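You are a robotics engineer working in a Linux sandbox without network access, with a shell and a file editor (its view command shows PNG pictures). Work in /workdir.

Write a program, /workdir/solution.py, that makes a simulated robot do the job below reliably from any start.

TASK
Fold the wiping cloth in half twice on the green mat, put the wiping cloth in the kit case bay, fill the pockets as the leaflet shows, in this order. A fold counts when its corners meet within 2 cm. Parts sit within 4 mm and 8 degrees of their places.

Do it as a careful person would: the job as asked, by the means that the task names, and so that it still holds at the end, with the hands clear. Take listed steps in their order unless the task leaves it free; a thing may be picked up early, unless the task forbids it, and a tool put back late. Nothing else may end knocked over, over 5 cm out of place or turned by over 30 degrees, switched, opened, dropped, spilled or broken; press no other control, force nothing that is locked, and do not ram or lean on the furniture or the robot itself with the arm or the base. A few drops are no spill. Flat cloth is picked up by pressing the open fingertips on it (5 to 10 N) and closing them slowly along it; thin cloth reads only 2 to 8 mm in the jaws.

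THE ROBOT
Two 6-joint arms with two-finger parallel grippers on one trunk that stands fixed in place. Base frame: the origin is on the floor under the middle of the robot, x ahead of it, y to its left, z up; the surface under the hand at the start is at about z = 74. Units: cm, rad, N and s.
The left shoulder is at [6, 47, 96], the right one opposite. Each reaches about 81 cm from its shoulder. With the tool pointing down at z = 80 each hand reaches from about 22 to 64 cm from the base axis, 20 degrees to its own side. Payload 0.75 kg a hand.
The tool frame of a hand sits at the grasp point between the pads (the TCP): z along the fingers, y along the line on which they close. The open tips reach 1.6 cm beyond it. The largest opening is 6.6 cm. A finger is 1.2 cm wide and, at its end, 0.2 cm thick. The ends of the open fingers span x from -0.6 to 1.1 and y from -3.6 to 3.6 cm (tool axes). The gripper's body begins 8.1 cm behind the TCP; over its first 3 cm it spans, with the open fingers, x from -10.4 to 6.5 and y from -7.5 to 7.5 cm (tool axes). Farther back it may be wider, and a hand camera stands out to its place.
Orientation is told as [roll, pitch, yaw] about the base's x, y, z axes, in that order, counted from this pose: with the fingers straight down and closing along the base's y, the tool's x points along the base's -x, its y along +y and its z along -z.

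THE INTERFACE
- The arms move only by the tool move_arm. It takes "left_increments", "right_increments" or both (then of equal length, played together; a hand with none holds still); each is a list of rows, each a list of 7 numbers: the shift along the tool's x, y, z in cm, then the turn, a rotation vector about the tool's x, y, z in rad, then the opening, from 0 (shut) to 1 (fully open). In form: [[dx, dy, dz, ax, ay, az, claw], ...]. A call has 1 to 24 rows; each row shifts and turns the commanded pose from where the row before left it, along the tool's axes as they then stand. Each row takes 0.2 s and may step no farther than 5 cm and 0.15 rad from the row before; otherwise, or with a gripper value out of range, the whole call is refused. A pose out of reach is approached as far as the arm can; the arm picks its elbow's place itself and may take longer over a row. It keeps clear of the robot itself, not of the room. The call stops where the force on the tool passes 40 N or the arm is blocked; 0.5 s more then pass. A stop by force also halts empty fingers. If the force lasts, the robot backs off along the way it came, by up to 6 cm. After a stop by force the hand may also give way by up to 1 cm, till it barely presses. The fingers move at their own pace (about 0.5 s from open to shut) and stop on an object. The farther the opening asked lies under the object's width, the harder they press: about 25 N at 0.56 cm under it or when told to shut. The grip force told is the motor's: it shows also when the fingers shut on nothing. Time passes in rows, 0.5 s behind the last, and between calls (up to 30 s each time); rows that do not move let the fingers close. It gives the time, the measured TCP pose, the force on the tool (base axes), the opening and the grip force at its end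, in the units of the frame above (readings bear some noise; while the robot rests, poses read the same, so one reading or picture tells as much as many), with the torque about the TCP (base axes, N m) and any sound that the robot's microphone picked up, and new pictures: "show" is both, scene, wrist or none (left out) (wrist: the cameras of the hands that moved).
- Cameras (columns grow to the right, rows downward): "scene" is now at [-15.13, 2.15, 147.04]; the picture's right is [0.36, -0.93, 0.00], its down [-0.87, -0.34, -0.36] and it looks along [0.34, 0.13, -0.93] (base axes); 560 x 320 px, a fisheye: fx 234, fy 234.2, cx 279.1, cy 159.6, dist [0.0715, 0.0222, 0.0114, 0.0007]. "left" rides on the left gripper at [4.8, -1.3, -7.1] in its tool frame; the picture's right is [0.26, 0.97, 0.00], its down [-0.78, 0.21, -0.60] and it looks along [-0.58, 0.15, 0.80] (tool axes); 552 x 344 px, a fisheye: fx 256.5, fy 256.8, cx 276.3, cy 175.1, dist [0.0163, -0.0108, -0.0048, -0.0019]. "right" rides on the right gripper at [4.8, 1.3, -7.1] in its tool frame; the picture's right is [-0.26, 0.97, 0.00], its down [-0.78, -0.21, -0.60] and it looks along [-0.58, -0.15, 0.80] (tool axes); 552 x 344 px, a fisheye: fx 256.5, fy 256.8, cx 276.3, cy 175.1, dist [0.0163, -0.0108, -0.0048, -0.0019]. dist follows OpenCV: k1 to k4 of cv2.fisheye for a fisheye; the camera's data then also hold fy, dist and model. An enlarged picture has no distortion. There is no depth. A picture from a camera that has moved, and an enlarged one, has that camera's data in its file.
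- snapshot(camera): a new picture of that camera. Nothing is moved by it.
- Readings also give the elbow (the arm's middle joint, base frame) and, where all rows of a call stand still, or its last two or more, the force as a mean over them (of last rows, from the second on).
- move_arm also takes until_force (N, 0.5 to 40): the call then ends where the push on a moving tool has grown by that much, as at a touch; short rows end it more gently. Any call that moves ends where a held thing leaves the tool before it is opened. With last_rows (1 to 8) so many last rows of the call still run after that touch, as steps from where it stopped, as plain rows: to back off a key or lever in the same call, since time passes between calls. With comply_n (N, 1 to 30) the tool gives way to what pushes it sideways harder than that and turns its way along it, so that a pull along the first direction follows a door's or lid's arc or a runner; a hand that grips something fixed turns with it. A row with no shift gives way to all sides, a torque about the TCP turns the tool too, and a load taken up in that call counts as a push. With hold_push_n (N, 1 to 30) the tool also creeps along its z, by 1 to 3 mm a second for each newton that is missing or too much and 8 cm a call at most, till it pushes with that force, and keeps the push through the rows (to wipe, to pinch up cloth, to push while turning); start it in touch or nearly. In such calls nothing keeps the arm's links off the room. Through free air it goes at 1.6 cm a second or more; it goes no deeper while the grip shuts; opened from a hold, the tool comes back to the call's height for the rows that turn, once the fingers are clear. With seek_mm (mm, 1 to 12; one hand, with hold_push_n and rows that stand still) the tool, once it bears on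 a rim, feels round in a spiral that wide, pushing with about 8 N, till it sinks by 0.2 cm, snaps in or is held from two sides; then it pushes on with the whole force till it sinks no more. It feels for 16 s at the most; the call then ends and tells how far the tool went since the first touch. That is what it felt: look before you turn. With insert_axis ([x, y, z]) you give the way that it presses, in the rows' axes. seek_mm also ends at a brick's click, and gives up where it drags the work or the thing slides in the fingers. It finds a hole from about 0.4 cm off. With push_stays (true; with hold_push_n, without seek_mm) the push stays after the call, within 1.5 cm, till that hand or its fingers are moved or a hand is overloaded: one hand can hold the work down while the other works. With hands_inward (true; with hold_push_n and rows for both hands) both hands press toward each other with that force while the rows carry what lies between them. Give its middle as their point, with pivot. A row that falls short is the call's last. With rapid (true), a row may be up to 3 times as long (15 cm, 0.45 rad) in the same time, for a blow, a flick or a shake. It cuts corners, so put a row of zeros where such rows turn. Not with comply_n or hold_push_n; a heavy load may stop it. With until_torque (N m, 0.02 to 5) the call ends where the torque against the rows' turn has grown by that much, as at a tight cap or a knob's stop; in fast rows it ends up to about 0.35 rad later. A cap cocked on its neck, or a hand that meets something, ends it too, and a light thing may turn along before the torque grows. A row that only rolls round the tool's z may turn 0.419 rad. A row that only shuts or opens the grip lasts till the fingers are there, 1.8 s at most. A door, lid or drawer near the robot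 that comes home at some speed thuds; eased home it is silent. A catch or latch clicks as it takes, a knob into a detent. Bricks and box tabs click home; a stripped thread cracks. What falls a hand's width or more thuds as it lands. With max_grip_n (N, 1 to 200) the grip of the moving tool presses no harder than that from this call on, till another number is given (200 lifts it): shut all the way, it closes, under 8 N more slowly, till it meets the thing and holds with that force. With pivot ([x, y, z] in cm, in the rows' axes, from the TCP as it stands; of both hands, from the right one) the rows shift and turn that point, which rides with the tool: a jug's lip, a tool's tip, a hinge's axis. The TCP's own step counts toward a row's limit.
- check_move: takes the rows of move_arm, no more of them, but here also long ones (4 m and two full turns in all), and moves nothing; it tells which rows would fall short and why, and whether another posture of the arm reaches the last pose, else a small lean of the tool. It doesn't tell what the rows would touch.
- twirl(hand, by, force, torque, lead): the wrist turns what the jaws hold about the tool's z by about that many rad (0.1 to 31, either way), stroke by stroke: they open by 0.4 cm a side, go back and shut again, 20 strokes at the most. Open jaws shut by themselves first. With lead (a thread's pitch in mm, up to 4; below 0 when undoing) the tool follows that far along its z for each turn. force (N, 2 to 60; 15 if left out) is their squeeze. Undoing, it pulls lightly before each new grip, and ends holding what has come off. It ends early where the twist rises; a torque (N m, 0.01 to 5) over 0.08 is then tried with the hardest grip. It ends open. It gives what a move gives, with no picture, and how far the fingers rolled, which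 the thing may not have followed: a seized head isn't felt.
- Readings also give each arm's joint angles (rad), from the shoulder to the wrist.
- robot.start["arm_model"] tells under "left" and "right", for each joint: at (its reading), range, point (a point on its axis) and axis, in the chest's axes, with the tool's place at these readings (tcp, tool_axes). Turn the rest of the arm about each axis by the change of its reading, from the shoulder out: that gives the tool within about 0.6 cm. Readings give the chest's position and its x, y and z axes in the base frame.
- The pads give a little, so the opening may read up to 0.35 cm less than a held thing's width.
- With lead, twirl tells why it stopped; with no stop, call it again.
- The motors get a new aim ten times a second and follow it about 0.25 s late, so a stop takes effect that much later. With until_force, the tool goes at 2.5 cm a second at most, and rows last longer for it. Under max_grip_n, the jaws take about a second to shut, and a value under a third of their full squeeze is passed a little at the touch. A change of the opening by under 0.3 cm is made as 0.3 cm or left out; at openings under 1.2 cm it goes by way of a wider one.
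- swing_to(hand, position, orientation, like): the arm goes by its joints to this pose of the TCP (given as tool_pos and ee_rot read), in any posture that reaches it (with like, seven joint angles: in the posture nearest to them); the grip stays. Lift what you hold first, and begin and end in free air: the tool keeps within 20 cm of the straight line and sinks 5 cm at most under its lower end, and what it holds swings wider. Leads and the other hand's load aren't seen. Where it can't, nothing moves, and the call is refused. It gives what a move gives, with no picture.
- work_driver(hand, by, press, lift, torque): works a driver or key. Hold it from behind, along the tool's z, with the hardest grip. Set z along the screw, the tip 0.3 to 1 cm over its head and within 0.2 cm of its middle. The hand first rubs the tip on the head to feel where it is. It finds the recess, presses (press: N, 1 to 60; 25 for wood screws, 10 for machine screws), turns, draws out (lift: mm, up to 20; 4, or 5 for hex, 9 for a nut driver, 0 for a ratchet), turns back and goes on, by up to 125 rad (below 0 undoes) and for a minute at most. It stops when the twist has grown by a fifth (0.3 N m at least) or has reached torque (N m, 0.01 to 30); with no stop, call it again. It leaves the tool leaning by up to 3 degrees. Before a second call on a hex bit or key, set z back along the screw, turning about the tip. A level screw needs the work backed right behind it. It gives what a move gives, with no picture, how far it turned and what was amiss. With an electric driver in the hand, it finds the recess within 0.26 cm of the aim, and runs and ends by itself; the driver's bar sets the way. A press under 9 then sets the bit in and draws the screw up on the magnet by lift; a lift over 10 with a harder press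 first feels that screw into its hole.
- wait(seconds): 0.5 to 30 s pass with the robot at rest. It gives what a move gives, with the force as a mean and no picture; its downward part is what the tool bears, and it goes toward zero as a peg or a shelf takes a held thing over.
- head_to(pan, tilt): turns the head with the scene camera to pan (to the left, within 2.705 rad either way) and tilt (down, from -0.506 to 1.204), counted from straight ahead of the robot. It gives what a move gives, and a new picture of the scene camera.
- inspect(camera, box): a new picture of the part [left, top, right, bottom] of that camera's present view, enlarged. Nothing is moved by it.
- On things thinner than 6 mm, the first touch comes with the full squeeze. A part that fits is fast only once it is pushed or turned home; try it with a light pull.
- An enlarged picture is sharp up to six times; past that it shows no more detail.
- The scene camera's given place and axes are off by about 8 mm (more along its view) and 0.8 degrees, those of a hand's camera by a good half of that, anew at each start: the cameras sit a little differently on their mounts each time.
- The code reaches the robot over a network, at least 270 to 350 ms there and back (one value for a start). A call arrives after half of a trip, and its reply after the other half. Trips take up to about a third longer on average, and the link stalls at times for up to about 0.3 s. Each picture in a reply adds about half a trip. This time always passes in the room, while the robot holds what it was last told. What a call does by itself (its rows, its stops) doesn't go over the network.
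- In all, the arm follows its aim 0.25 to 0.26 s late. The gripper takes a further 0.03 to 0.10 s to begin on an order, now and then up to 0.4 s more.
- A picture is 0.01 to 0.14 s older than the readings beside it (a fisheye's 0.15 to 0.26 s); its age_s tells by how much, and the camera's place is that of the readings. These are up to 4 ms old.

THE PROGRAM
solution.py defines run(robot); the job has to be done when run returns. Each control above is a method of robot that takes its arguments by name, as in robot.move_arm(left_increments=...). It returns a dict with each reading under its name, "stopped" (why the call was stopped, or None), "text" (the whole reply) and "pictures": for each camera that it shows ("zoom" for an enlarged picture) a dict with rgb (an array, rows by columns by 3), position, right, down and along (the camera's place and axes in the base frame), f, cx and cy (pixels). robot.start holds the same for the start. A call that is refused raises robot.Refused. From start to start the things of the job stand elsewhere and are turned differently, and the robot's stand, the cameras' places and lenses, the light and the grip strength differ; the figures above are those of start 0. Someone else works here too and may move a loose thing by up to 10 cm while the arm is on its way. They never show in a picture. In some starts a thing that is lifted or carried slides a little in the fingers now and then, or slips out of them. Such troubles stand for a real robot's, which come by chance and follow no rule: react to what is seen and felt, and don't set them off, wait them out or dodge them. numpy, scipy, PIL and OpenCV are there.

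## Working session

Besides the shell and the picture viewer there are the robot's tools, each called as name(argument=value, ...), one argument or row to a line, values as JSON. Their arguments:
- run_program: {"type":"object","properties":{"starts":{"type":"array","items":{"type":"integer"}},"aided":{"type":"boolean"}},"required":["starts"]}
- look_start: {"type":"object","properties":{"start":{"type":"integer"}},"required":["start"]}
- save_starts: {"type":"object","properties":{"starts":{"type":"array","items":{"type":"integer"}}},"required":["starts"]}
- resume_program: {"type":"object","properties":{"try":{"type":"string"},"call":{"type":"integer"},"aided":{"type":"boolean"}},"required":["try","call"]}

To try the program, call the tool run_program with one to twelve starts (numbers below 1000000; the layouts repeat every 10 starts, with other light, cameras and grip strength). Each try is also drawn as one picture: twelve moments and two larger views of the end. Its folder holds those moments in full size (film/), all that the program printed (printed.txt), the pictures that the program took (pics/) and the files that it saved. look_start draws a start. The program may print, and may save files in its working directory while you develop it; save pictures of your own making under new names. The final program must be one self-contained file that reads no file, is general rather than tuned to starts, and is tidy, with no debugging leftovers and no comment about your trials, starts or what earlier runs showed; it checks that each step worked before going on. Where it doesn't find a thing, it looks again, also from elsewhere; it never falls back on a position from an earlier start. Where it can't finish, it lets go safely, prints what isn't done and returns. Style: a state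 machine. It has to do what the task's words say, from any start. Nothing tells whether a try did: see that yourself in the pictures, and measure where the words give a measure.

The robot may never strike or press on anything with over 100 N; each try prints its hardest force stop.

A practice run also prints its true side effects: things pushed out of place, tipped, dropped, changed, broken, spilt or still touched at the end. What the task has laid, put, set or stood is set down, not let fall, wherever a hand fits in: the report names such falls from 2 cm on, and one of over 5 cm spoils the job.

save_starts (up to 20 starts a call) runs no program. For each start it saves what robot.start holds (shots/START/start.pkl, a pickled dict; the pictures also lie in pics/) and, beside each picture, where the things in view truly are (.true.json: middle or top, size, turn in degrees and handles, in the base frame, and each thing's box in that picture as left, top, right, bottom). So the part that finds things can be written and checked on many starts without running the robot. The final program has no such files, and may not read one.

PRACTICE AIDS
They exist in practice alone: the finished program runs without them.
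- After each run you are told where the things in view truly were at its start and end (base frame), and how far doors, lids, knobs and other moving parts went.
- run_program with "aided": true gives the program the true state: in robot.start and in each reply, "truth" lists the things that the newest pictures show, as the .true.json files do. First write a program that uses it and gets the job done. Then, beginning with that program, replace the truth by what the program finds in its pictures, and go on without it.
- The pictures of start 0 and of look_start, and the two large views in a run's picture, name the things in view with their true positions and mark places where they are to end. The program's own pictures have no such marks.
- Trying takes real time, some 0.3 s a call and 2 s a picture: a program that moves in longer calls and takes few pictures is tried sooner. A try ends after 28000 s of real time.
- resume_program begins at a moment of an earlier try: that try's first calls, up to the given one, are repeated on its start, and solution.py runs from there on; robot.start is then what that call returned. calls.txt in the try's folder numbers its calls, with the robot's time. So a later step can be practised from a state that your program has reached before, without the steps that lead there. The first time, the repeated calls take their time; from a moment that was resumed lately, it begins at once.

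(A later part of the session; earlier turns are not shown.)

run_program(
  starts=[1,12,23,30,45,56,67,78,89,92,104,113],
  aided=true,
)

```text
start 1: the program ran to its end; ended at 304 s after 164 calls; force stops 0; side effects: none; picture: runs/043_start1/film.png
truly, at the start (base frame, cm): wiping cloth middle [48.6, -0.1, 74.1], its own corners [[30.6, 15.3, 74.1], [33.2, -16.9, 74.1], [65.5, -14.9, 74.1], [62.9, 17.3, 74.1]], 100% lying open; green mat top [48.5, 0.0, 74.0], turned -90.0 degrees; kit case bay top [41.4, -34.6, 74.4], turned -110.0 degrees; kit case middle [46.9, -36.6, 76.0], turned -110.0 degrees; air duster can middle [58.2, 45.7, 78.8], turned 67.0 degrees; swab tube middle [27.6, 26.1, 78.2], turned 11.0 degrees; solvent bottle middle [38.5, 38.1, 78.2], turned -166.0 degrees; grease stick middle [49.1, 36.4, 77.7], turned -159.0 degrees; wipes box middle [48.0, 29.0, 76.9], turned 17.0 degrees; ferrule cleaner middle [68.4, 27.1, 78.0], turned -70.0 degrees; eye loupe middle [55.3, 38.1, 76.5], turned -148.0 degrees; dust cap pot middle [63.0, 27.1, 76.5], turned -57.0 degrees
truly, at the end (base frame, cm): wiping cloth middle [39.6, -38.1, 75.1], its own corners [[49.0, -34.0, 74.5], [49.6, -34.2, 75.0], [50.2, -32.7, 74.6], [48.6, -35.2, 74.7]], 28% lying open; green mat top [48.5, 0.0, 74.0], turned -90.0 degrees; kit case bay top [41.4, -34.6, 74.4], turned -110.0 degrees; kit case middle [46.9, -36.6, 76.0], turned -110.0 degrees; air duster can middle [58.2, 45.7, 78.8], turned 67.0 degrees; swab tube middle [27.6, 26.1, 78.2], turned 11.0 degrees; solvent bottle middle [38.5, 38.1, 78.2], turned -166.0 degrees; grease stick middle [49.1, 36.4, 77.7], turned -159.0 degrees; wipes box middle [48.0, 29.0, 76.9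], turned 17.0 degrees; ferrule cleaner middle [68.4, 27.1, 78.0], turned -70.0 degrees; eye loupe middle [55.3, 38.1, 76.5], turned -148.0 degrees; dust cap pot middle [63.0, 27.1, 76.5], turned -57.0 degrees; black coax jumper middle [34.1, -59.0, 74.3]; black coax plug middle [42.7, -56.6, 74.7], turned 86.0 degrees; black coax plug middle [42.7, -61.4, 74.7], turned 85.0 degrees; yellow coax plug middle [50.3, -56.6, 74.7], turned -93.0 degrees

start 12: the program ran to its end; ended at 226 s after 125 calls; force stops 0; side effects: kit cloth is still touched; picture: runs/043_start12/film.png
truly, at the start (base frame, cm): wiping cloth middle [46.5, 2.5, 74.1], its own corners [[28.0, 17.2, 74.1], [31.8, -14.9, 74.1], [63.9, -11.6, 74.1], [60.1, 20.4, 74.1]], 100% lying open; green mat top [48.5, 0.0, 74.0], turned -90.0 degrees; kit case bay top [45.9, -32.7, 74.4], turned -87.0 degrees; kit case middle [51.8, -32.4, 76.0], turned -87.0 degrees; air duster can middle [33.8, 42.9, 78.8], turned 108.0 degrees; swab tube middle [44.9, 26.8, 78.2], turned 20.0 degrees; solvent bottle middle [50.8, 31.5, 78.2], turned 27.0 degrees; grease stick middle [67.6, 42.3, 77.7], turned 81.0 degrees; wipes box middle [47.7, 41.4, 76.9], turned -134.0 degrees; ferrule cleaner middle [68.7, 27.5, 78.0], turned 110.0 degrees; eye loupe middle [54.2, 44.1, 76.5], turned -32.0 degrees; dust cap pot middle [31.1, 31.9, 76.5], turned -146.0 degrees
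truly, at the end (base frame, cm): wiping cloth middle [50.4, 1.0, 74.6], its own corners [[56.5, -7.6, 74.1], [55.0, -8.7, 74.6], [55.7, -9.2, 74.3], [55.5, -7.6, 74.3]], 28% lying open; green mat top [48.5, 0.0, 74.0], turned -90.0 degrees; kit case bay top [45.9, -32.7, 74.4], turned -87.0 degrees; kit case middle [51.8, -32.4, 76.0], turned -87.0 degrees; air duster can middle [33.8, 42.9, 78.8], turned 108.0 degrees; swab tube middle [44.9, 26.8, 78.2], turned 20.0 degrees; solvent bottle middle [50.8, 31.5, 78.2], turned 27.0 degrees; grease stick middle [67.6, 42.3, 77.7], turned 81.0 degrees; wipes box middle [47.7, 41.4, 76.9], turned -134.0 degrees; ferrule cleaner middle [68.7, 27.5, 78.0], turned 110.0 degrees; dust cap pot middle [31.1, 31.9, 76.5], turned -146.0 degrees; black coax plug middle [42.7, -56.6, 74.7], turned 86.0 degrees; black coax jumper middle [34.1, -59.0, 74.3]; leaflet middle [81.1, -18.3, 87.3], turned -93.0 degrees; yellow coax plug middle [50.3, -56.6, 74.7], turned -93.0 degrees; black coax plug middle [42.7, -61.4, 74.7], turned 85.0 degrees
^^^^^^^
  File "solution.py", line 268, in play
    reply = self.call("move_arm", **increments, **options)
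  File "solution.py", line 250, in call
    reply = getattr(self.robot, name)(**arguments)
  File "solution.py", line 878, in f
    t = time.time(); r = getattr(s._r, name)(**kw); s._upd(r)
                         ~~~~~~~~~~~~~~~~~~~^^^^^^
           ~~~~~~~~~~~~^^
Refused: row 1 steps farther than a row can; nothing moved

start 23: the program ran to its end; ended at 293 s after 166 calls; force stops 0; side effects: none; picture: runs/043_start23/film.png
truly, at the start (base frame, cm): wiping cloth middle [39.8, 6.1, 74.1], its own corners [[24.3, 23.9, 74.1], [22.4, -8.4, 74.1], [54.5, -10.9, 74.1], [56.5, 21.3, 74.1]], 100% lying open; green mat top [43.5, 5.0, 74.0], turned -90.0 degrees; kit case bay top [40.2, -36.2, 74.4], turned -89.0 degrees; kit case middle [46.1, -36.2, 76.0], turned -89.0 degrees; air duster can middle [51.9, 37.9, 78.8], turned -20.0 degrees; swab tube middle [30.0, 34.2, 78.2], turned 108.0 degrees; solvent bottle middle [65.4, 30.3, 78.2], turned 106.0 degrees; grease stick middle [59.5, 32.1, 77.7], turned -95.0 degrees; wipes box middle [35.9, 50.6, 76.9], turned -119.0 degrees; ferrule cleaner middle [23.8, 36.1, 78.0], turned 35.0 degrees; eye loupe middle [42.4, 40.3, 76.5], turned 45.0 degrees; dust cap pot middle [68.0, 43.3, 76.5], turned 7.0 degrees
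truly, at the end (base frame, cm): wiping cloth middle [41.3, -39.3, 75.0], its own corners [[49.0, -31.3, 74.5], [49.3, -34.1, 75.1], [49.3, -31.6, 75.0], [49.3, -32.3, 74.7]], 27% lying open; green mat top [43.5, 5.0, 74.0], turned -90.0 degrees; kit case bay top [40.2, -36.2, 74.4], turned -89.0 degrees; kit case middle [46.1, -36.2, 76.0], turned -89.0 degrees; air duster can middle [51.9, 37.9, 78.8], turned -20.0 degrees; swab tube middle [30.0, 34.2, 78.2], turned 108.0 degrees; solvent bottle middle [65.4, 30.3, 78.2], turned 106.0 degrees; grease stick middle [59.5, 32.1, 77.7], turned -95.0 degrees; wipes box middle [35.9, 50.6, 76.9], turned -119.0 degrees; ferrule cleaner middle [23.8, 36.1, 78.0], turned 35.0 degrees; eye loupe middle [42.4, 40.3, 76.5], turned 45.0 degrees; dust cap pot middle [68.0, 43.3, 76.5], turned 7.0 degrees; black coax jumper middle [29.1, -54.0, 74.3]; black coax plug middle [37.7, -56.4, 74.7], turned 85.0 degrees; black coax plug middle [37.7, -51.6, 74.7], turned 86.0 degrees; yellow coax plug middle [45.3, -56.4, 74.7], turned -91.0 degrees

start 30: the program ran to its end; ended at 295 s after 161 calls; force stops 0; side effects: none; picture: runs/043_start30/film.png
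truly, at the start (base frame, cm): wiping cloth middle [48.6, 9.9, 74.1], its own corners [[30.6, 25.3, 74.1], [33.3, -6.9, 74.1], [65.5, -4.9, 74.1], [62.9, 27.3, 74.1]], 100% lying open; green mat top [48.5, 10.0, 74.0], turned -90.0 degrees; kit case bay top [52.5, -25.8, 74.4], turned 86.0 degrees; kit case middle [46.6, -25.3, 76.0], turned 86.0 degrees; air duster can middle [72.6, 31.2, 78.8], turned -16.0 degrees; swab tube middle [32.3, 37.9, 78.2], turned -21.0 degrees; solvent bottle middle [58.7, 54.7, 78.2], turned -72.0 degrees; grease stick middle [49.1, 57.6, 77.7], turned 135.0 degrees; wipes box middle [37.7, 56.0, 76.9], turned -66.0 degrees; ferrule cleaner middle [59.5, 42.1, 78.0], turned 2.0 degrees; eye loupe middle [31.7, 58.3, 76.5], turned 137.0 degrees; dust cap pot middle [51.2, 33.6, 76.5], turned 147.0 degrees
truly, at the end (base frame, cm): wiping cloth middle [51.8, -30.3, 75.1], its own corners [[59.6, -23.0, 74.5], [59.5, -23.5, 75.0], [59.9, -22.3, 74.6], [59.8, -23.9, 74.6]], 27% lying open; green mat top [48.5, 10.0, 74.0], turned -90.0 degrees; kit case bay top [52.5, -25.8, 74.4], turned 86.0 degrees; kit case middle [46.6, -25.3, 76.0], turned 86.0 degrees; air duster can middle [72.6, 31.2, 78.8], turned -16.0 degrees; swab tube middle [32.3, 37.9, 78.2], turned -21.0 degrees; solvent bottle middle [58.7, 54.7, 78.2], turned -72.0 degrees; grease stick middle [49.1, 57.6, 77.7], turned 135.0 degrees; wipes box middle [37.7, 56.0, 76.9], turned -66.0 degrees; ferrule cleaner middle [59.5, 42.1, 78.0], turned 2.0 degrees; eye loupe middle [31.7, 58.3, 76.5], turned 137.0 degrees; dust cap pot middle [51.2, 33.6, 76.5], turned 147.0 degrees; black coax jumper middle [34.1, -49.0, 74.3]; black coax plug middle [42.7, -51.4, 74.7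], turned 85.0 degrees; black coax plug middle [42.7, -46.6, 74.7], turned 86.0 degrees; aerial board middle [40.0, -75.0, 76.1], turned -90.0 degrees

start 45: the program ran to its end; ended at 314 s after 164 calls; force stops 0; side effects: none; picture: runs/043_start45/film.png
truly, at the start (base frame, cm): wiping cloth middle [51.0, 3.8, 74.1], its own corners [[34.1, 20.3, 74.1], [34.7, -12.0, 74.1], [67.0, -12.1, 74.1], [66.5, 20.2, 74.1]], 100% lying open; green mat top [48.5, 0.0, 74.0], turned -90.0 degrees; kit case bay top [45.5, -30.7, 74.4], turned -175.0 degrees; kit case middle [46.0, -36.6, 76.0], turned -175.0 degrees; air duster can middle [63.5, 35.5, 78.8], turned 47.0 degrees; swab tube middle [46.2, 27.2, 78.2], turned -122.0 degrees; solvent bottle middle [68.9, 28.1, 78.2], turned 156.0 degrees; grease stick middle [70.5, 36.6, 77.7], turned -84.0 degrees; wipes box middle [50.7, 36.4, 76.9], turned 174.0 degrees; ferrule cleaner middle [32.8, 40.3, 78.0], turned -67.0 degrees; eye loupe middle [73.7, 21.3, 76.5], turned -116.0 degrees; dust cap pot middle [35.2, 29.7, 76.5], turned 148.0 degrees
truly, at the end (base frame, cm): wiping cloth middle [44.1, 3.3, 74.6], its own corners [[57.1, 1.4, 74.1], [31.7, 2.9, 74.1], [55.4, 3.8, 74.8], [56.9, 0.8, 74.1]], 33% lying open; green mat top [48.5, 0.0, 74.0], turned -90.0 degrees; kit case bay top [45.4, -32.1, 74.4], turned -175.0 degrees; kit case middle [45.9, -37.9, 76.0], turned -175.0 degrees; air duster can middle [63.5, 35.5, 78.8], turned 47.0 degrees; swab tube middle [46.2, 27.2, 78.2], turned -122.0 degrees; solvent bottle middle [68.9, 28.1, 78.2], turned 156.0 degrees; grease stick middle [70.5, 36.6, 77.7], turned -84.0 degrees; wipes box middle [50.7, 36.4, 76.9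], turned 174.0 degrees; ferrule cleaner middle [32.8, 40.3, 78.0], turned -67.0 degrees; eye loupe middle [73.7, 21.3, 76.5], turned -116.0 degrees; dust cap pot middle [35.2, 29.7, 76.5], turned 148.0 degrees; black coax jumper middle [34.1, -59.0, 74.3]; black coax plug middle [42.7, -56.6, 74.7], turned 86.0 degrees; black coax plug middle [42.7, -61.4, 74.7], turned 85.0 degrees; yellow coax plug middle [50.3, -56.6, 74.7], turned -93.0 degrees

start 56: the program ran to its end; ended at 219 s after 120 calls; force stops 0; side effects: none; picture: runs/043_start56/film.png
truly, at the start (base frame, cm): wiping cloth middle [43.2, 8.7, 74.1], its own corners [[24.7, 23.4, 74.1], [28.5, -8.7, 74.1], [60.6, -5.4, 74.1], [56.8, 26.6, 74.1]], 100% lying open; green mat top [43.5, 5.0, 74.0], turned -90.0 degrees; kit case bay top [38.0, -32.7, 74.4], turned -91.0 degrees; kit case middle [43.9, -32.8, 76.0], turned -91.0 degrees; air duster can middle [29.5, 54.3, 78.8], turned -9.0 degrees; swab tube middle [46.1, 38.1, 78.2], turned -157.0 degrees; solvent bottle middle [63.3, 42.7, 78.2], turned -18.0 degrees; grease stick middle [50.5, 29.3, 77.7], turned -138.0 degrees; wipes box middle [54.1, 36.0, 76.9], turned -44.0 degrees; ferrule cleaner middle [27.6, 43.0, 78.0], turned -79.0 degrees; eye loupe middle [36.3, 33.0, 76.5], turned 168.0 degrees; dust cap pot middle [27.9, 32.9, 76.5], turned 120.0 degrees; leaflet middle [72.6, -17.7, 87.3], turned -90.0 degrees
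truly, at the end (base frame, cm): wiping cloth middle [50.4, 0.7, 74.6], its own corners [[55.9, -8.2, 74.1], [55.4, -8.2, 74.8], [55.5, -9.5, 74.6], [55.2, -8.4, 74.3]], 28% lying open; green mat top [43.5, 5.0, 74.0], turned -90.0 degrees; kit case bay top [38.0, -32.7, 74.4], turned -91.0 degrees; kit case middle [43.9, -32.8, 76.0], turned -91.0 degrees; air duster can middle [29.5, 54.3, 78.8], turned -9.0 degrees; swab tube middle [46.1, 38.1, 78.2], turned -157.0 degrees; solvent bottle middle [63.3, 42.7, 78.2], turned -18.0 degrees; grease stick middle [50.5, 29.3, 77.7], turned -138.0 degrees; wipes box middle [54.1, 36.0, 76.9], turned -44.0 degrees; ferrule cleaner middle [27.6, 43.0, 78.0], turned -79.0 degrees; eye loupe middle [36.3, 33.0, 76.5], turned 168.0 degrees; dust cap pot middle [27.9, 32.9, 76.5], turned 120.0 degrees; black coax plug middle [37.7, -51.6, 74.7], turned 86.0 degrees; yellow coax plug middle [45.3, -51.6, 74.7], turned -93.0 degrees; black coax jumper middle [29.1, -54.0, 74.3]; black coax plug middle [37.7, -56.4, 74.7], turned 85.0 degrees
                              ~~~~~^^^^^^^
  File "solution.py", line 935, in third
    twist(rig,c.centre,goal,wrap(heading(to)-heading(c.axis(-AHEAD))))
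    ~~~~~^^^^^^^^^^^^^^^^^^^^^^^^^^^^^^^^^^^^^^^^^^^^^^^^^^^^^^^^^^^^^
  File "solution.py", line 792, in twist
    plan.append((tipped(tip, tilt(out, arm.lean_for([tip], R, out)) @ R), FULL_GAP))
                                       ~~~~~~~~~~~~^^^^^^^^^^^^^^^
  File "solution.py", line 224, in lean_for
    raise Trouble(f"the {self.name} hand cannot reach {np.round(tips[0])}")
<run_path>.Trouble: the left hand cannot reach [52. -0. 75.]

start 67: the program ran to its end; ended at 306 s after 164 calls; force stops 0; side effects: none; picture: runs/043_start67/film.png
truly, at the start (base frame, cm): wiping cloth middle [43.6, 4.9, 74.1], its own corners [[25.6, 20.3, 74.1], [28.3, -11.9, 74.1], [60.5, -9.9, 74.1], [57.9, 22.3, 74.1]], 100% lying open; green mat top [43.5, 5.0, 74.0], turned -90.0 degrees; kit case bay top [32.6, -28.9, 74.4], turned -83.0 degrees; kit case middle [38.4, -28.1, 76.0], turned -83.0 degrees; air duster can middle [67.7, 31.7, 78.8], turned 178.0 degrees; swab tube middle [55.0, 39.2, 78.2], turned 94.0 degrees; solvent bottle middle [62.0, 41.6, 78.2], turned -97.0 degrees; grease stick middle [45.6, 43.5, 77.7], turned -135.0 degrees; wipes box middle [23.9, 32.2, 76.9], turned 119.0 degrees; ferrule cleaner middle [22.7, 38.9, 78.0], turned 66.0 degrees; eye loupe middle [36.2, 40.8, 76.5], turned 111.0 degrees; dust cap pot middle [40.4, 29.4, 76.5], turned 153.0 degrees
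truly, at the end (base frame, cm): wiping cloth middle [31.5, -32.3, 75.1], its own corners [[38.5, -23.9, 74.5], [38.6, -25.0, 76.1], [39.2, -23.8, 74.8], [38.2, -25.0, 74.7]], 26% lying open; green mat top [43.5, 5.0, 74.0], turned -90.0 degrees; kit case bay top [32.6, -29.5, 74.4], turned -85.0 degrees; kit case middle [38.5, -29.0, 76.0], turned -85.0 degrees; air duster can middle [67.7, 31.7, 78.8], turned 178.0 degrees; swab tube middle [55.0, 39.2, 78.2], turned 94.0 degrees; solvent bottle middle [62.0, 41.6, 78.2], turned -97.0 degrees; grease stick middle [45.6, 43.5, 77.7], turned -135.0 degrees; wipes box middle [23.9, 32.2, 76.9], turned 119.0 degrees; ferrule cleaner middle [22.7, 38.9, 78.0], turned 66.0 degrees; eye loupe middle [36.2, 40.8, 76.5], turned 111.0 degrees; dust cap pot middle [40.4, 29.4, 76.5], turned 153.0 degrees; black coax jumper middle [29.1, -54.0, 74.3]; black coax plug middle [37.7, -56.4, 74.7], turned 85.0 degrees; black coax plug middle [37.7, -51.6, 74.7], turned 86.0 degrees; yellow coax plug middle [45.3, -56.4, 74.7], turned -91.0 degrees

start 78: the program ran to its end; ended at 181 s after 101 calls; force stops 1, the hardest at 40 N; side effects: kit cloth is still touched; picture: runs/043_start78/film.png
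truly, at the start (base frame, cm): wiping cloth middle [48.6, -0.1, 74.1], its own corners [[30.6, 15.3, 74.1], [33.2, -16.9, 74.1], [65.5, -14.9, 74.1], [62.9, 17.3, 74.1]], 100% lying open; green mat top [48.5, 0.0, 74.0], turned -90.0 degrees; kit case bay top [41.8, -32.9, 74.4], turned -96.0 degrees; kit case middle [47.6, -33.5, 76.0], turned -96.0 degrees; air duster can middle [44.8, 29.6, 78.8], turned 157.0 degrees; swab tube middle [57.2, 37.9, 78.2], turned 38.0 degrees; solvent bottle middle [71.9, 23.8, 78.2], turned -29.0 degrees; grease stick middle [65.0, 27.0, 77.7], turned -102.0 degrees; wipes box middle [45.1, 46.9, 76.9], turned 16.0 degrees; ferrule cleaner middle [29.2, 33.0, 78.0], turned -178.0 degrees; eye loupe middle [36.5, 38.9, 76.5], turned -155.0 degrees; dust cap pot middle [30.0, 27.2, 76.5], turned 41.0 degrees
truly, at the end (base frame, cm): wiping cloth middle [42.4, 5.1, 74.6], its own corners [[59.5, -1.7, 74.1], [27.5, -2.4, 74.1], [26.3, -1.1, 74.2], [58.5, -1.9, 74.2]], 49% lying open; green mat top [48.5, 0.0, 74.0], turned -90.0 degrees; kit case bay top [41.8, -32.9, 74.4], turned -96.0 degrees; kit case middle [47.6, -33.5, 76.0], turned -96.0 degrees; air duster can middle [44.8, 29.6, 78.8], turned 157.0 degrees; swab tube middle [57.2, 37.9, 78.2], turned 38.0 degrees; solvent bottle middle [71.9, 23.8, 78.2], turned -29.0 degrees; grease stick middle [65.0, 27.0, 77.7], turned -102.0 degrees; wipes box middle [45.1, 46.9, 76.9], turned 16.0 degrees; ferrule cleaner middle [29.2, 33.0, 78.0], turned -178.0 degrees; eye loupe middle [36.5, 38.9, 76.5], turned -155.0 degrees; dust cap pot middle [30.0, 27.2, 76.5], turned 41.0 degrees

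start 89: the program ran to its end; ended at 211 s after 120 calls; force stops 0; side effects: none; picture: runs/043_start89/film.png
truly, at the start (base frame, cm): wiping cloth middle [44.6, -0.9, 74.1], its own corners [[30.2, 17.8, 74.1], [26.3, -14.3, 74.1], [58.3, -18.8, 74.1], [62.2, 13.3, 74.1]], 100% lying open; green mat top [48.5, 0.0, 74.0], turned -90.0 degrees; kit case bay top [42.6, -38.0, 74.4], turned -76.0 degrees; kit case middle [48.4, -36.5, 76.0], turned -76.0 degrees; air duster can middle [40.0, 27.9, 78.8], turned 179.0 degrees; swab tube middle [34.0, 39.7, 78.2], turned -139.0 degrees; solvent bottle middle [31.2, 33.3, 78.2], turned 16.0 degrees; grease stick middle [50.8, 37.9, 77.7], turned -91.0 degrees; wipes box middle [58.6, 46.1, 76.9], turned -178.0 degrees; ferrule cleaner middle [54.2, 30.2, 78.0], turned -49.0 degrees; eye loupe middle [75.5, 21.2, 76.5], turned -29.0 degrees; dust cap pot middle [40.5, 35.8, 76.5], turned -48.0 degrees
truly, at the end (base frame, cm): wiping cloth middle [49.2, 1.0, 74.7], its own corners [[53.8, -7.8, 74.1], [53.5, -8.3, 74.8], [53.8, -8.7, 74.1], [53.0, -7.8, 74.2]], 26% lying open; green mat top [48.5, 0.0, 74.0], turned -90.0 degrees; kit case bay top [42.6, -38.0, 74.4], turned -76.0 degrees; kit case middle [48.4, -36.5, 76.0], turned -76.0 degrees; air duster can middle [40.0, 27.9, 78.8], turned 179.0 degrees; swab tube middle [34.0, 39.7, 78.2], turned -139.0 degrees; solvent bottle middle [31.2, 33.3, 78.2], turned 16.0 degrees; grease stick middle [50.8, 37.9, 77.7], turned -91.0 degrees; wipes box middle [58.6, 46.1, 76.9], turned -178.0 degrees; ferrule cleaner middle [54.2, 30.2, 78.0], turned -49.0 degrees; eye loupe middle [75.5, 21.2, 76.5], turned -29.0 degrees; dust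 cap pot middle [40.5, 35.8, 76.5], turned -48.0 degrees; black coax plug middle [42.7, -56.6, 74.7], turned 86.0 degrees; black coax jumper middle [34.1, -59.0, 74.3]; yellow coax plug middle [50.3, -56.6, 74.7], turned -93.0 degrees; black coax plug middle [42.7, -61.4, 74.7], turned 85.0 degrees
                              ~~~~~^^^^^^^
  File "solution.py", line 935, in third
    twist(rig,c.centre,goal,wrap(heading(to)-heading(c.axis(-AHEAD))))
    ~~~~~^^^^^^^^^^^^^^^^^^^^^^^^^^^^^^^^^^^^^^^^^^^^^^^^^^^^^^^^^^^^^
  File "solution.py", line 792, in twist
    plan.append((tipped(tip, tilt(out, arm.lean_for([tip], R, out)) @ R), FULL_GAP))
                                       ~~~~~~~~~~~~^^^^^^^^^^^^^^^
  File "solution.py", line 224, in lean_for
    raise Trouble(f"the {self.name} hand cannot reach {np.round(tips[0])}")
<run_path>.Trouble: the left hand cannot reach [49.  2. 75.]

start 92: the program ran to its end; ended at 317 s after 162 calls; force stops 0; side effects: none; picture: runs/043_start92/film.png
truly, at the start (base frame, cm): wiping cloth middle [46.5, 2.5, 74.1], its own corners [[28.0, 17.2, 74.1], [31.8, -14.9, 74.1], [63.9, -11.7, 74.1], [60.1, 20.4, 74.1]], 100% lying open; green mat top [48.5, 0.0, 74.0], turned -90.0 degrees; kit case bay top [45.9, -32.8, 74.4], turned -87.0 degrees; kit case middle [51.8, -32.4, 76.0], turned -87.0 degrees; air duster can middle [33.8, 42.9, 78.8], turned 108.0 degrees; swab tube middle [44.9, 26.8, 78.2], turned 20.0 degrees; solvent bottle middle [50.8, 31.5, 78.2], turned 27.0 degrees; grease stick middle [67.7, 42.3, 77.7], turned 81.0 degrees; wipes box middle [47.7, 41.3, 76.9], turned -134.0 degrees; ferrule cleaner middle [68.7, 27.5, 78.0], turned 110.0 degrees; eye loupe middle [54.2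, 44.1, 76.5], turned -32.0 degrees; dust cap pot middle [31.2, 31.9, 76.5], turned -146.0 degrees
truly, at the end (base frame, cm): wiping cloth middle [44.8, -36.0, 75.0], its own corners [[52.5, -28.0, 74.5], [52.2, -30.1, 76.4], [53.1, -28.5, 74.9], [52.7, -29.3, 74.7]], 27% lying open; green mat top [48.5, 0.0, 74.0], turned -90.0 degrees; kit case bay top [45.9, -32.8, 74.4], turned -87.0 degrees; kit case middle [51.8, -32.4, 76.0], turned -87.0 degrees; air duster can middle [33.8, 42.9, 78.8], turned 108.0 degrees; swab tube middle [44.9, 26.8, 78.2], turned 20.0 degrees; solvent bottle middle [50.8, 31.5, 78.2], turned 27.0 degrees; grease stick middle [67.7, 42.3, 77.7], turned 81.0 degrees; wipes box middle [47.7, 41.3, 76.9], turned -134.0 degrees; ferrule cleaner middle [68.7, 27.5, 78.0], turned 110.0 degrees; eye loupe middle [54.2, 44.1, 76.5], turned -32.0 degrees; dust cap pot middle [31.2, 31.9, 76.5], turned -146.0 degrees; black coax jumper middle [34.1, -59.0, 74.3]; black coax plug middle [42.7, -56.6, 74.7], turned 86.0 degrees; black coax plug middle [42.7, -61.4, 74.7], turned 85.0 degrees; yellow coax plug middle [50.3, -56.6, 74.7], turned -93.0 degrees

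start 104: the program ran to its end; ended at 231 s after 125 calls; force stops 0; side effects: kit cloth is still touched; picture: runs/043_start104/film.png
truly, at the start (base frame, cm): wiping cloth middle [47.5, 5.6, 74.1], its own corners [[28.6, 19.7, 74.1], [33.4, -12.2, 74.1], [65.4, -8.0, 74.4], [60.6, 23.9, 74.1]], 100% lying open; green mat top [43.5, 5.0, 74.0], turned -90.0 degrees; kit case bay top [45.4, -33.8, 74.4], turned 98.0 degrees; kit case middle [39.5, -34.6, 76.0], turned 98.0 degrees; air duster can middle [30.9, 41.7, 78.8], turned 116.0 degrees; swab tube middle [68.8, 23.4, 78.2], turned -51.0 degrees; solvent bottle middle [59.4, 37.6, 78.2], turned 132.0 degrees; grease stick middle [23.5, 36.2, 77.7], turned 58.0 degrees; wipes box middle [29.0, 33.7, 76.9], turned -107.0 degrees; ferrule cleaner middle [35.6, 28.7, 78.0], turned -95.0 degrees; eye loupe middle [44.8, 30.7, 76.5], turned 34.0 degrees; dust cap pot middle [52.9, 41.4, 76.5], turned 78.0 degrees
truly, at the end (base frame, cm): wiping cloth middle [48.1, 1.2, 74.6], its own corners [[54.4, -7.8, 74.1], [53.0, -7.7, 74.7], [54.4, -8.2, 74.3], [52.8, -8.0, 74.2]], 27% lying open; green mat top [43.5, 5.0, 74.0], turned -90.0 degrees; kit case bay top [45.4, -33.8, 74.4], turned 98.0 degrees; kit case middle [39.5, -34.6, 76.0], turned 98.0 degrees; air duster can middle [30.9, 41.7, 78.8], turned 116.0 degrees; swab tube middle [68.8, 23.4, 78.2], turned -51.0 degrees; solvent bottle middle [59.4, 37.6, 78.2], turned 132.0 degrees; grease stick middle [23.5, 36.2, 77.7], turned 58.0 degrees; wipes box middle [29.0, 33.7, 76.9], turned -107.0 degrees; ferrule cleaner middle [35.6, 28.7, 78.0], turned -95.0 degrees; eye loupe middle [44.8, 30.7, 76.5], turned 34.0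 degrees; dust cap pot middle [52.9, 41.4, 76.5], turned 78.0 degrees; black coax plug middle [37.7, -51.6, 74.7], turned 86.0 degrees; yellow coax plug middle [45.3, -51.6, 74.7], turned -93.0 degrees; black coax jumper middle [29.1, -54.0, 74.3]; leaflet middle [70.1, -22.0, 87.3], turned -84.0 degrees
^^^^^^^
  File "solution.py", line 268, in play
    reply = self.call("move_arm", **increments, **options)
  File "solution.py", line 250, in call
    reply = getattr(self.robot, name)(**arguments)
  File "solution.py", line 878, in f
    t = time.time(); r = getattr(s._r, name)(**kw); s._upd(r)
                         ~~~~~~~~~~~~~~~~~~~^^^^^^
           ~~~~~~~~~~~~^^
Refused: row 1 steps farther than a row can; nothing moved

start 113: the program ran to its end; ended at 305 s after 166 calls; force stops 0; side effects: none; picture: runs/043_start113/film.png
truly, at the start (base frame, cm): wiping cloth middle [39.8, 6.1, 74.1], its own corners [[24.3, 23.9, 74.1], [22.4, -8.4, 74.1], [54.5, -10.9, 74.1], [56.5, 21.3, 74.1]], 100% lying open; green mat top [43.5, 5.0, 74.0], turned -90.0 degrees; kit case bay top [40.2, -36.2, 74.4], turned -89.0 degrees; kit case middle [46.1, -36.2, 76.0], turned -89.0 degrees; air duster can middle [51.9, 37.9, 78.8], turned -20.0 degrees; swab tube middle [30.0, 34.2, 78.2], turned 108.0 degrees; solvent bottle middle [65.4, 30.3, 78.2], turned 106.0 degrees; grease stick middle [59.5, 32.1, 77.7], turned -95.0 degrees; wipes box middle [35.9, 50.6, 76.9], turned -119.0 degrees; ferrule cleaner middle [23.8, 36.1, 78.0], turned 35.0 degrees; eye loupe middle [42.4, 40.3, 76.5], turned 45.0 degrees; dust cap pot middle [68.0, 43.3, 76.5], turned 7.0 degrees
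truly, at the end (base frame, cm): wiping cloth middle [40.4, -39.0, 75.0], its own corners [[47.6, -30.6, 74.5], [48.5, -32.5, 75.2], [48.3, -30.9, 74.9], [47.7, -31.8, 74.7]], 26% lying open; green mat top [43.5, 5.0, 74.0], turned -90.0 degrees; kit case bay top [40.2, -36.2, 74.4], turned -89.0 degrees; kit case middle [46.1, -36.2, 76.0], turned -89.0 degrees; air duster can middle [51.9, 37.9, 78.8], turned -20.0 degrees; swab tube middle [30.0, 34.2, 78.2], turned 108.0 degrees; solvent bottle middle [65.4, 30.3, 78.2], turned 106.0 degrees; grease stick middle [59.5, 32.1, 77.7], turned -95.0 degrees; wipes box middle [35.9, 50.6, 76.9], turned -119.0 degrees; ferrule cleaner middle [23.8, 36.1, 78.0], turned 35.0 degrees; eye loupe middle [42.4, 40.3, 76.5], turned 45.0 degrees; dust cap pot middle [68.0, 43.3, 76.5], turned 7.0 degrees; black coax jumper middle [29.1, -54.0, 74.3]; black coax plug middle [37.7, -56.4, 74.7], turned 85.0 degrees; black coax plug middle [37.7, -51.6, 74.7], turned 86.0 degrees; yellow coax plug middle [45.3, -56.4, 74.7], turned -91.0 degrees
```

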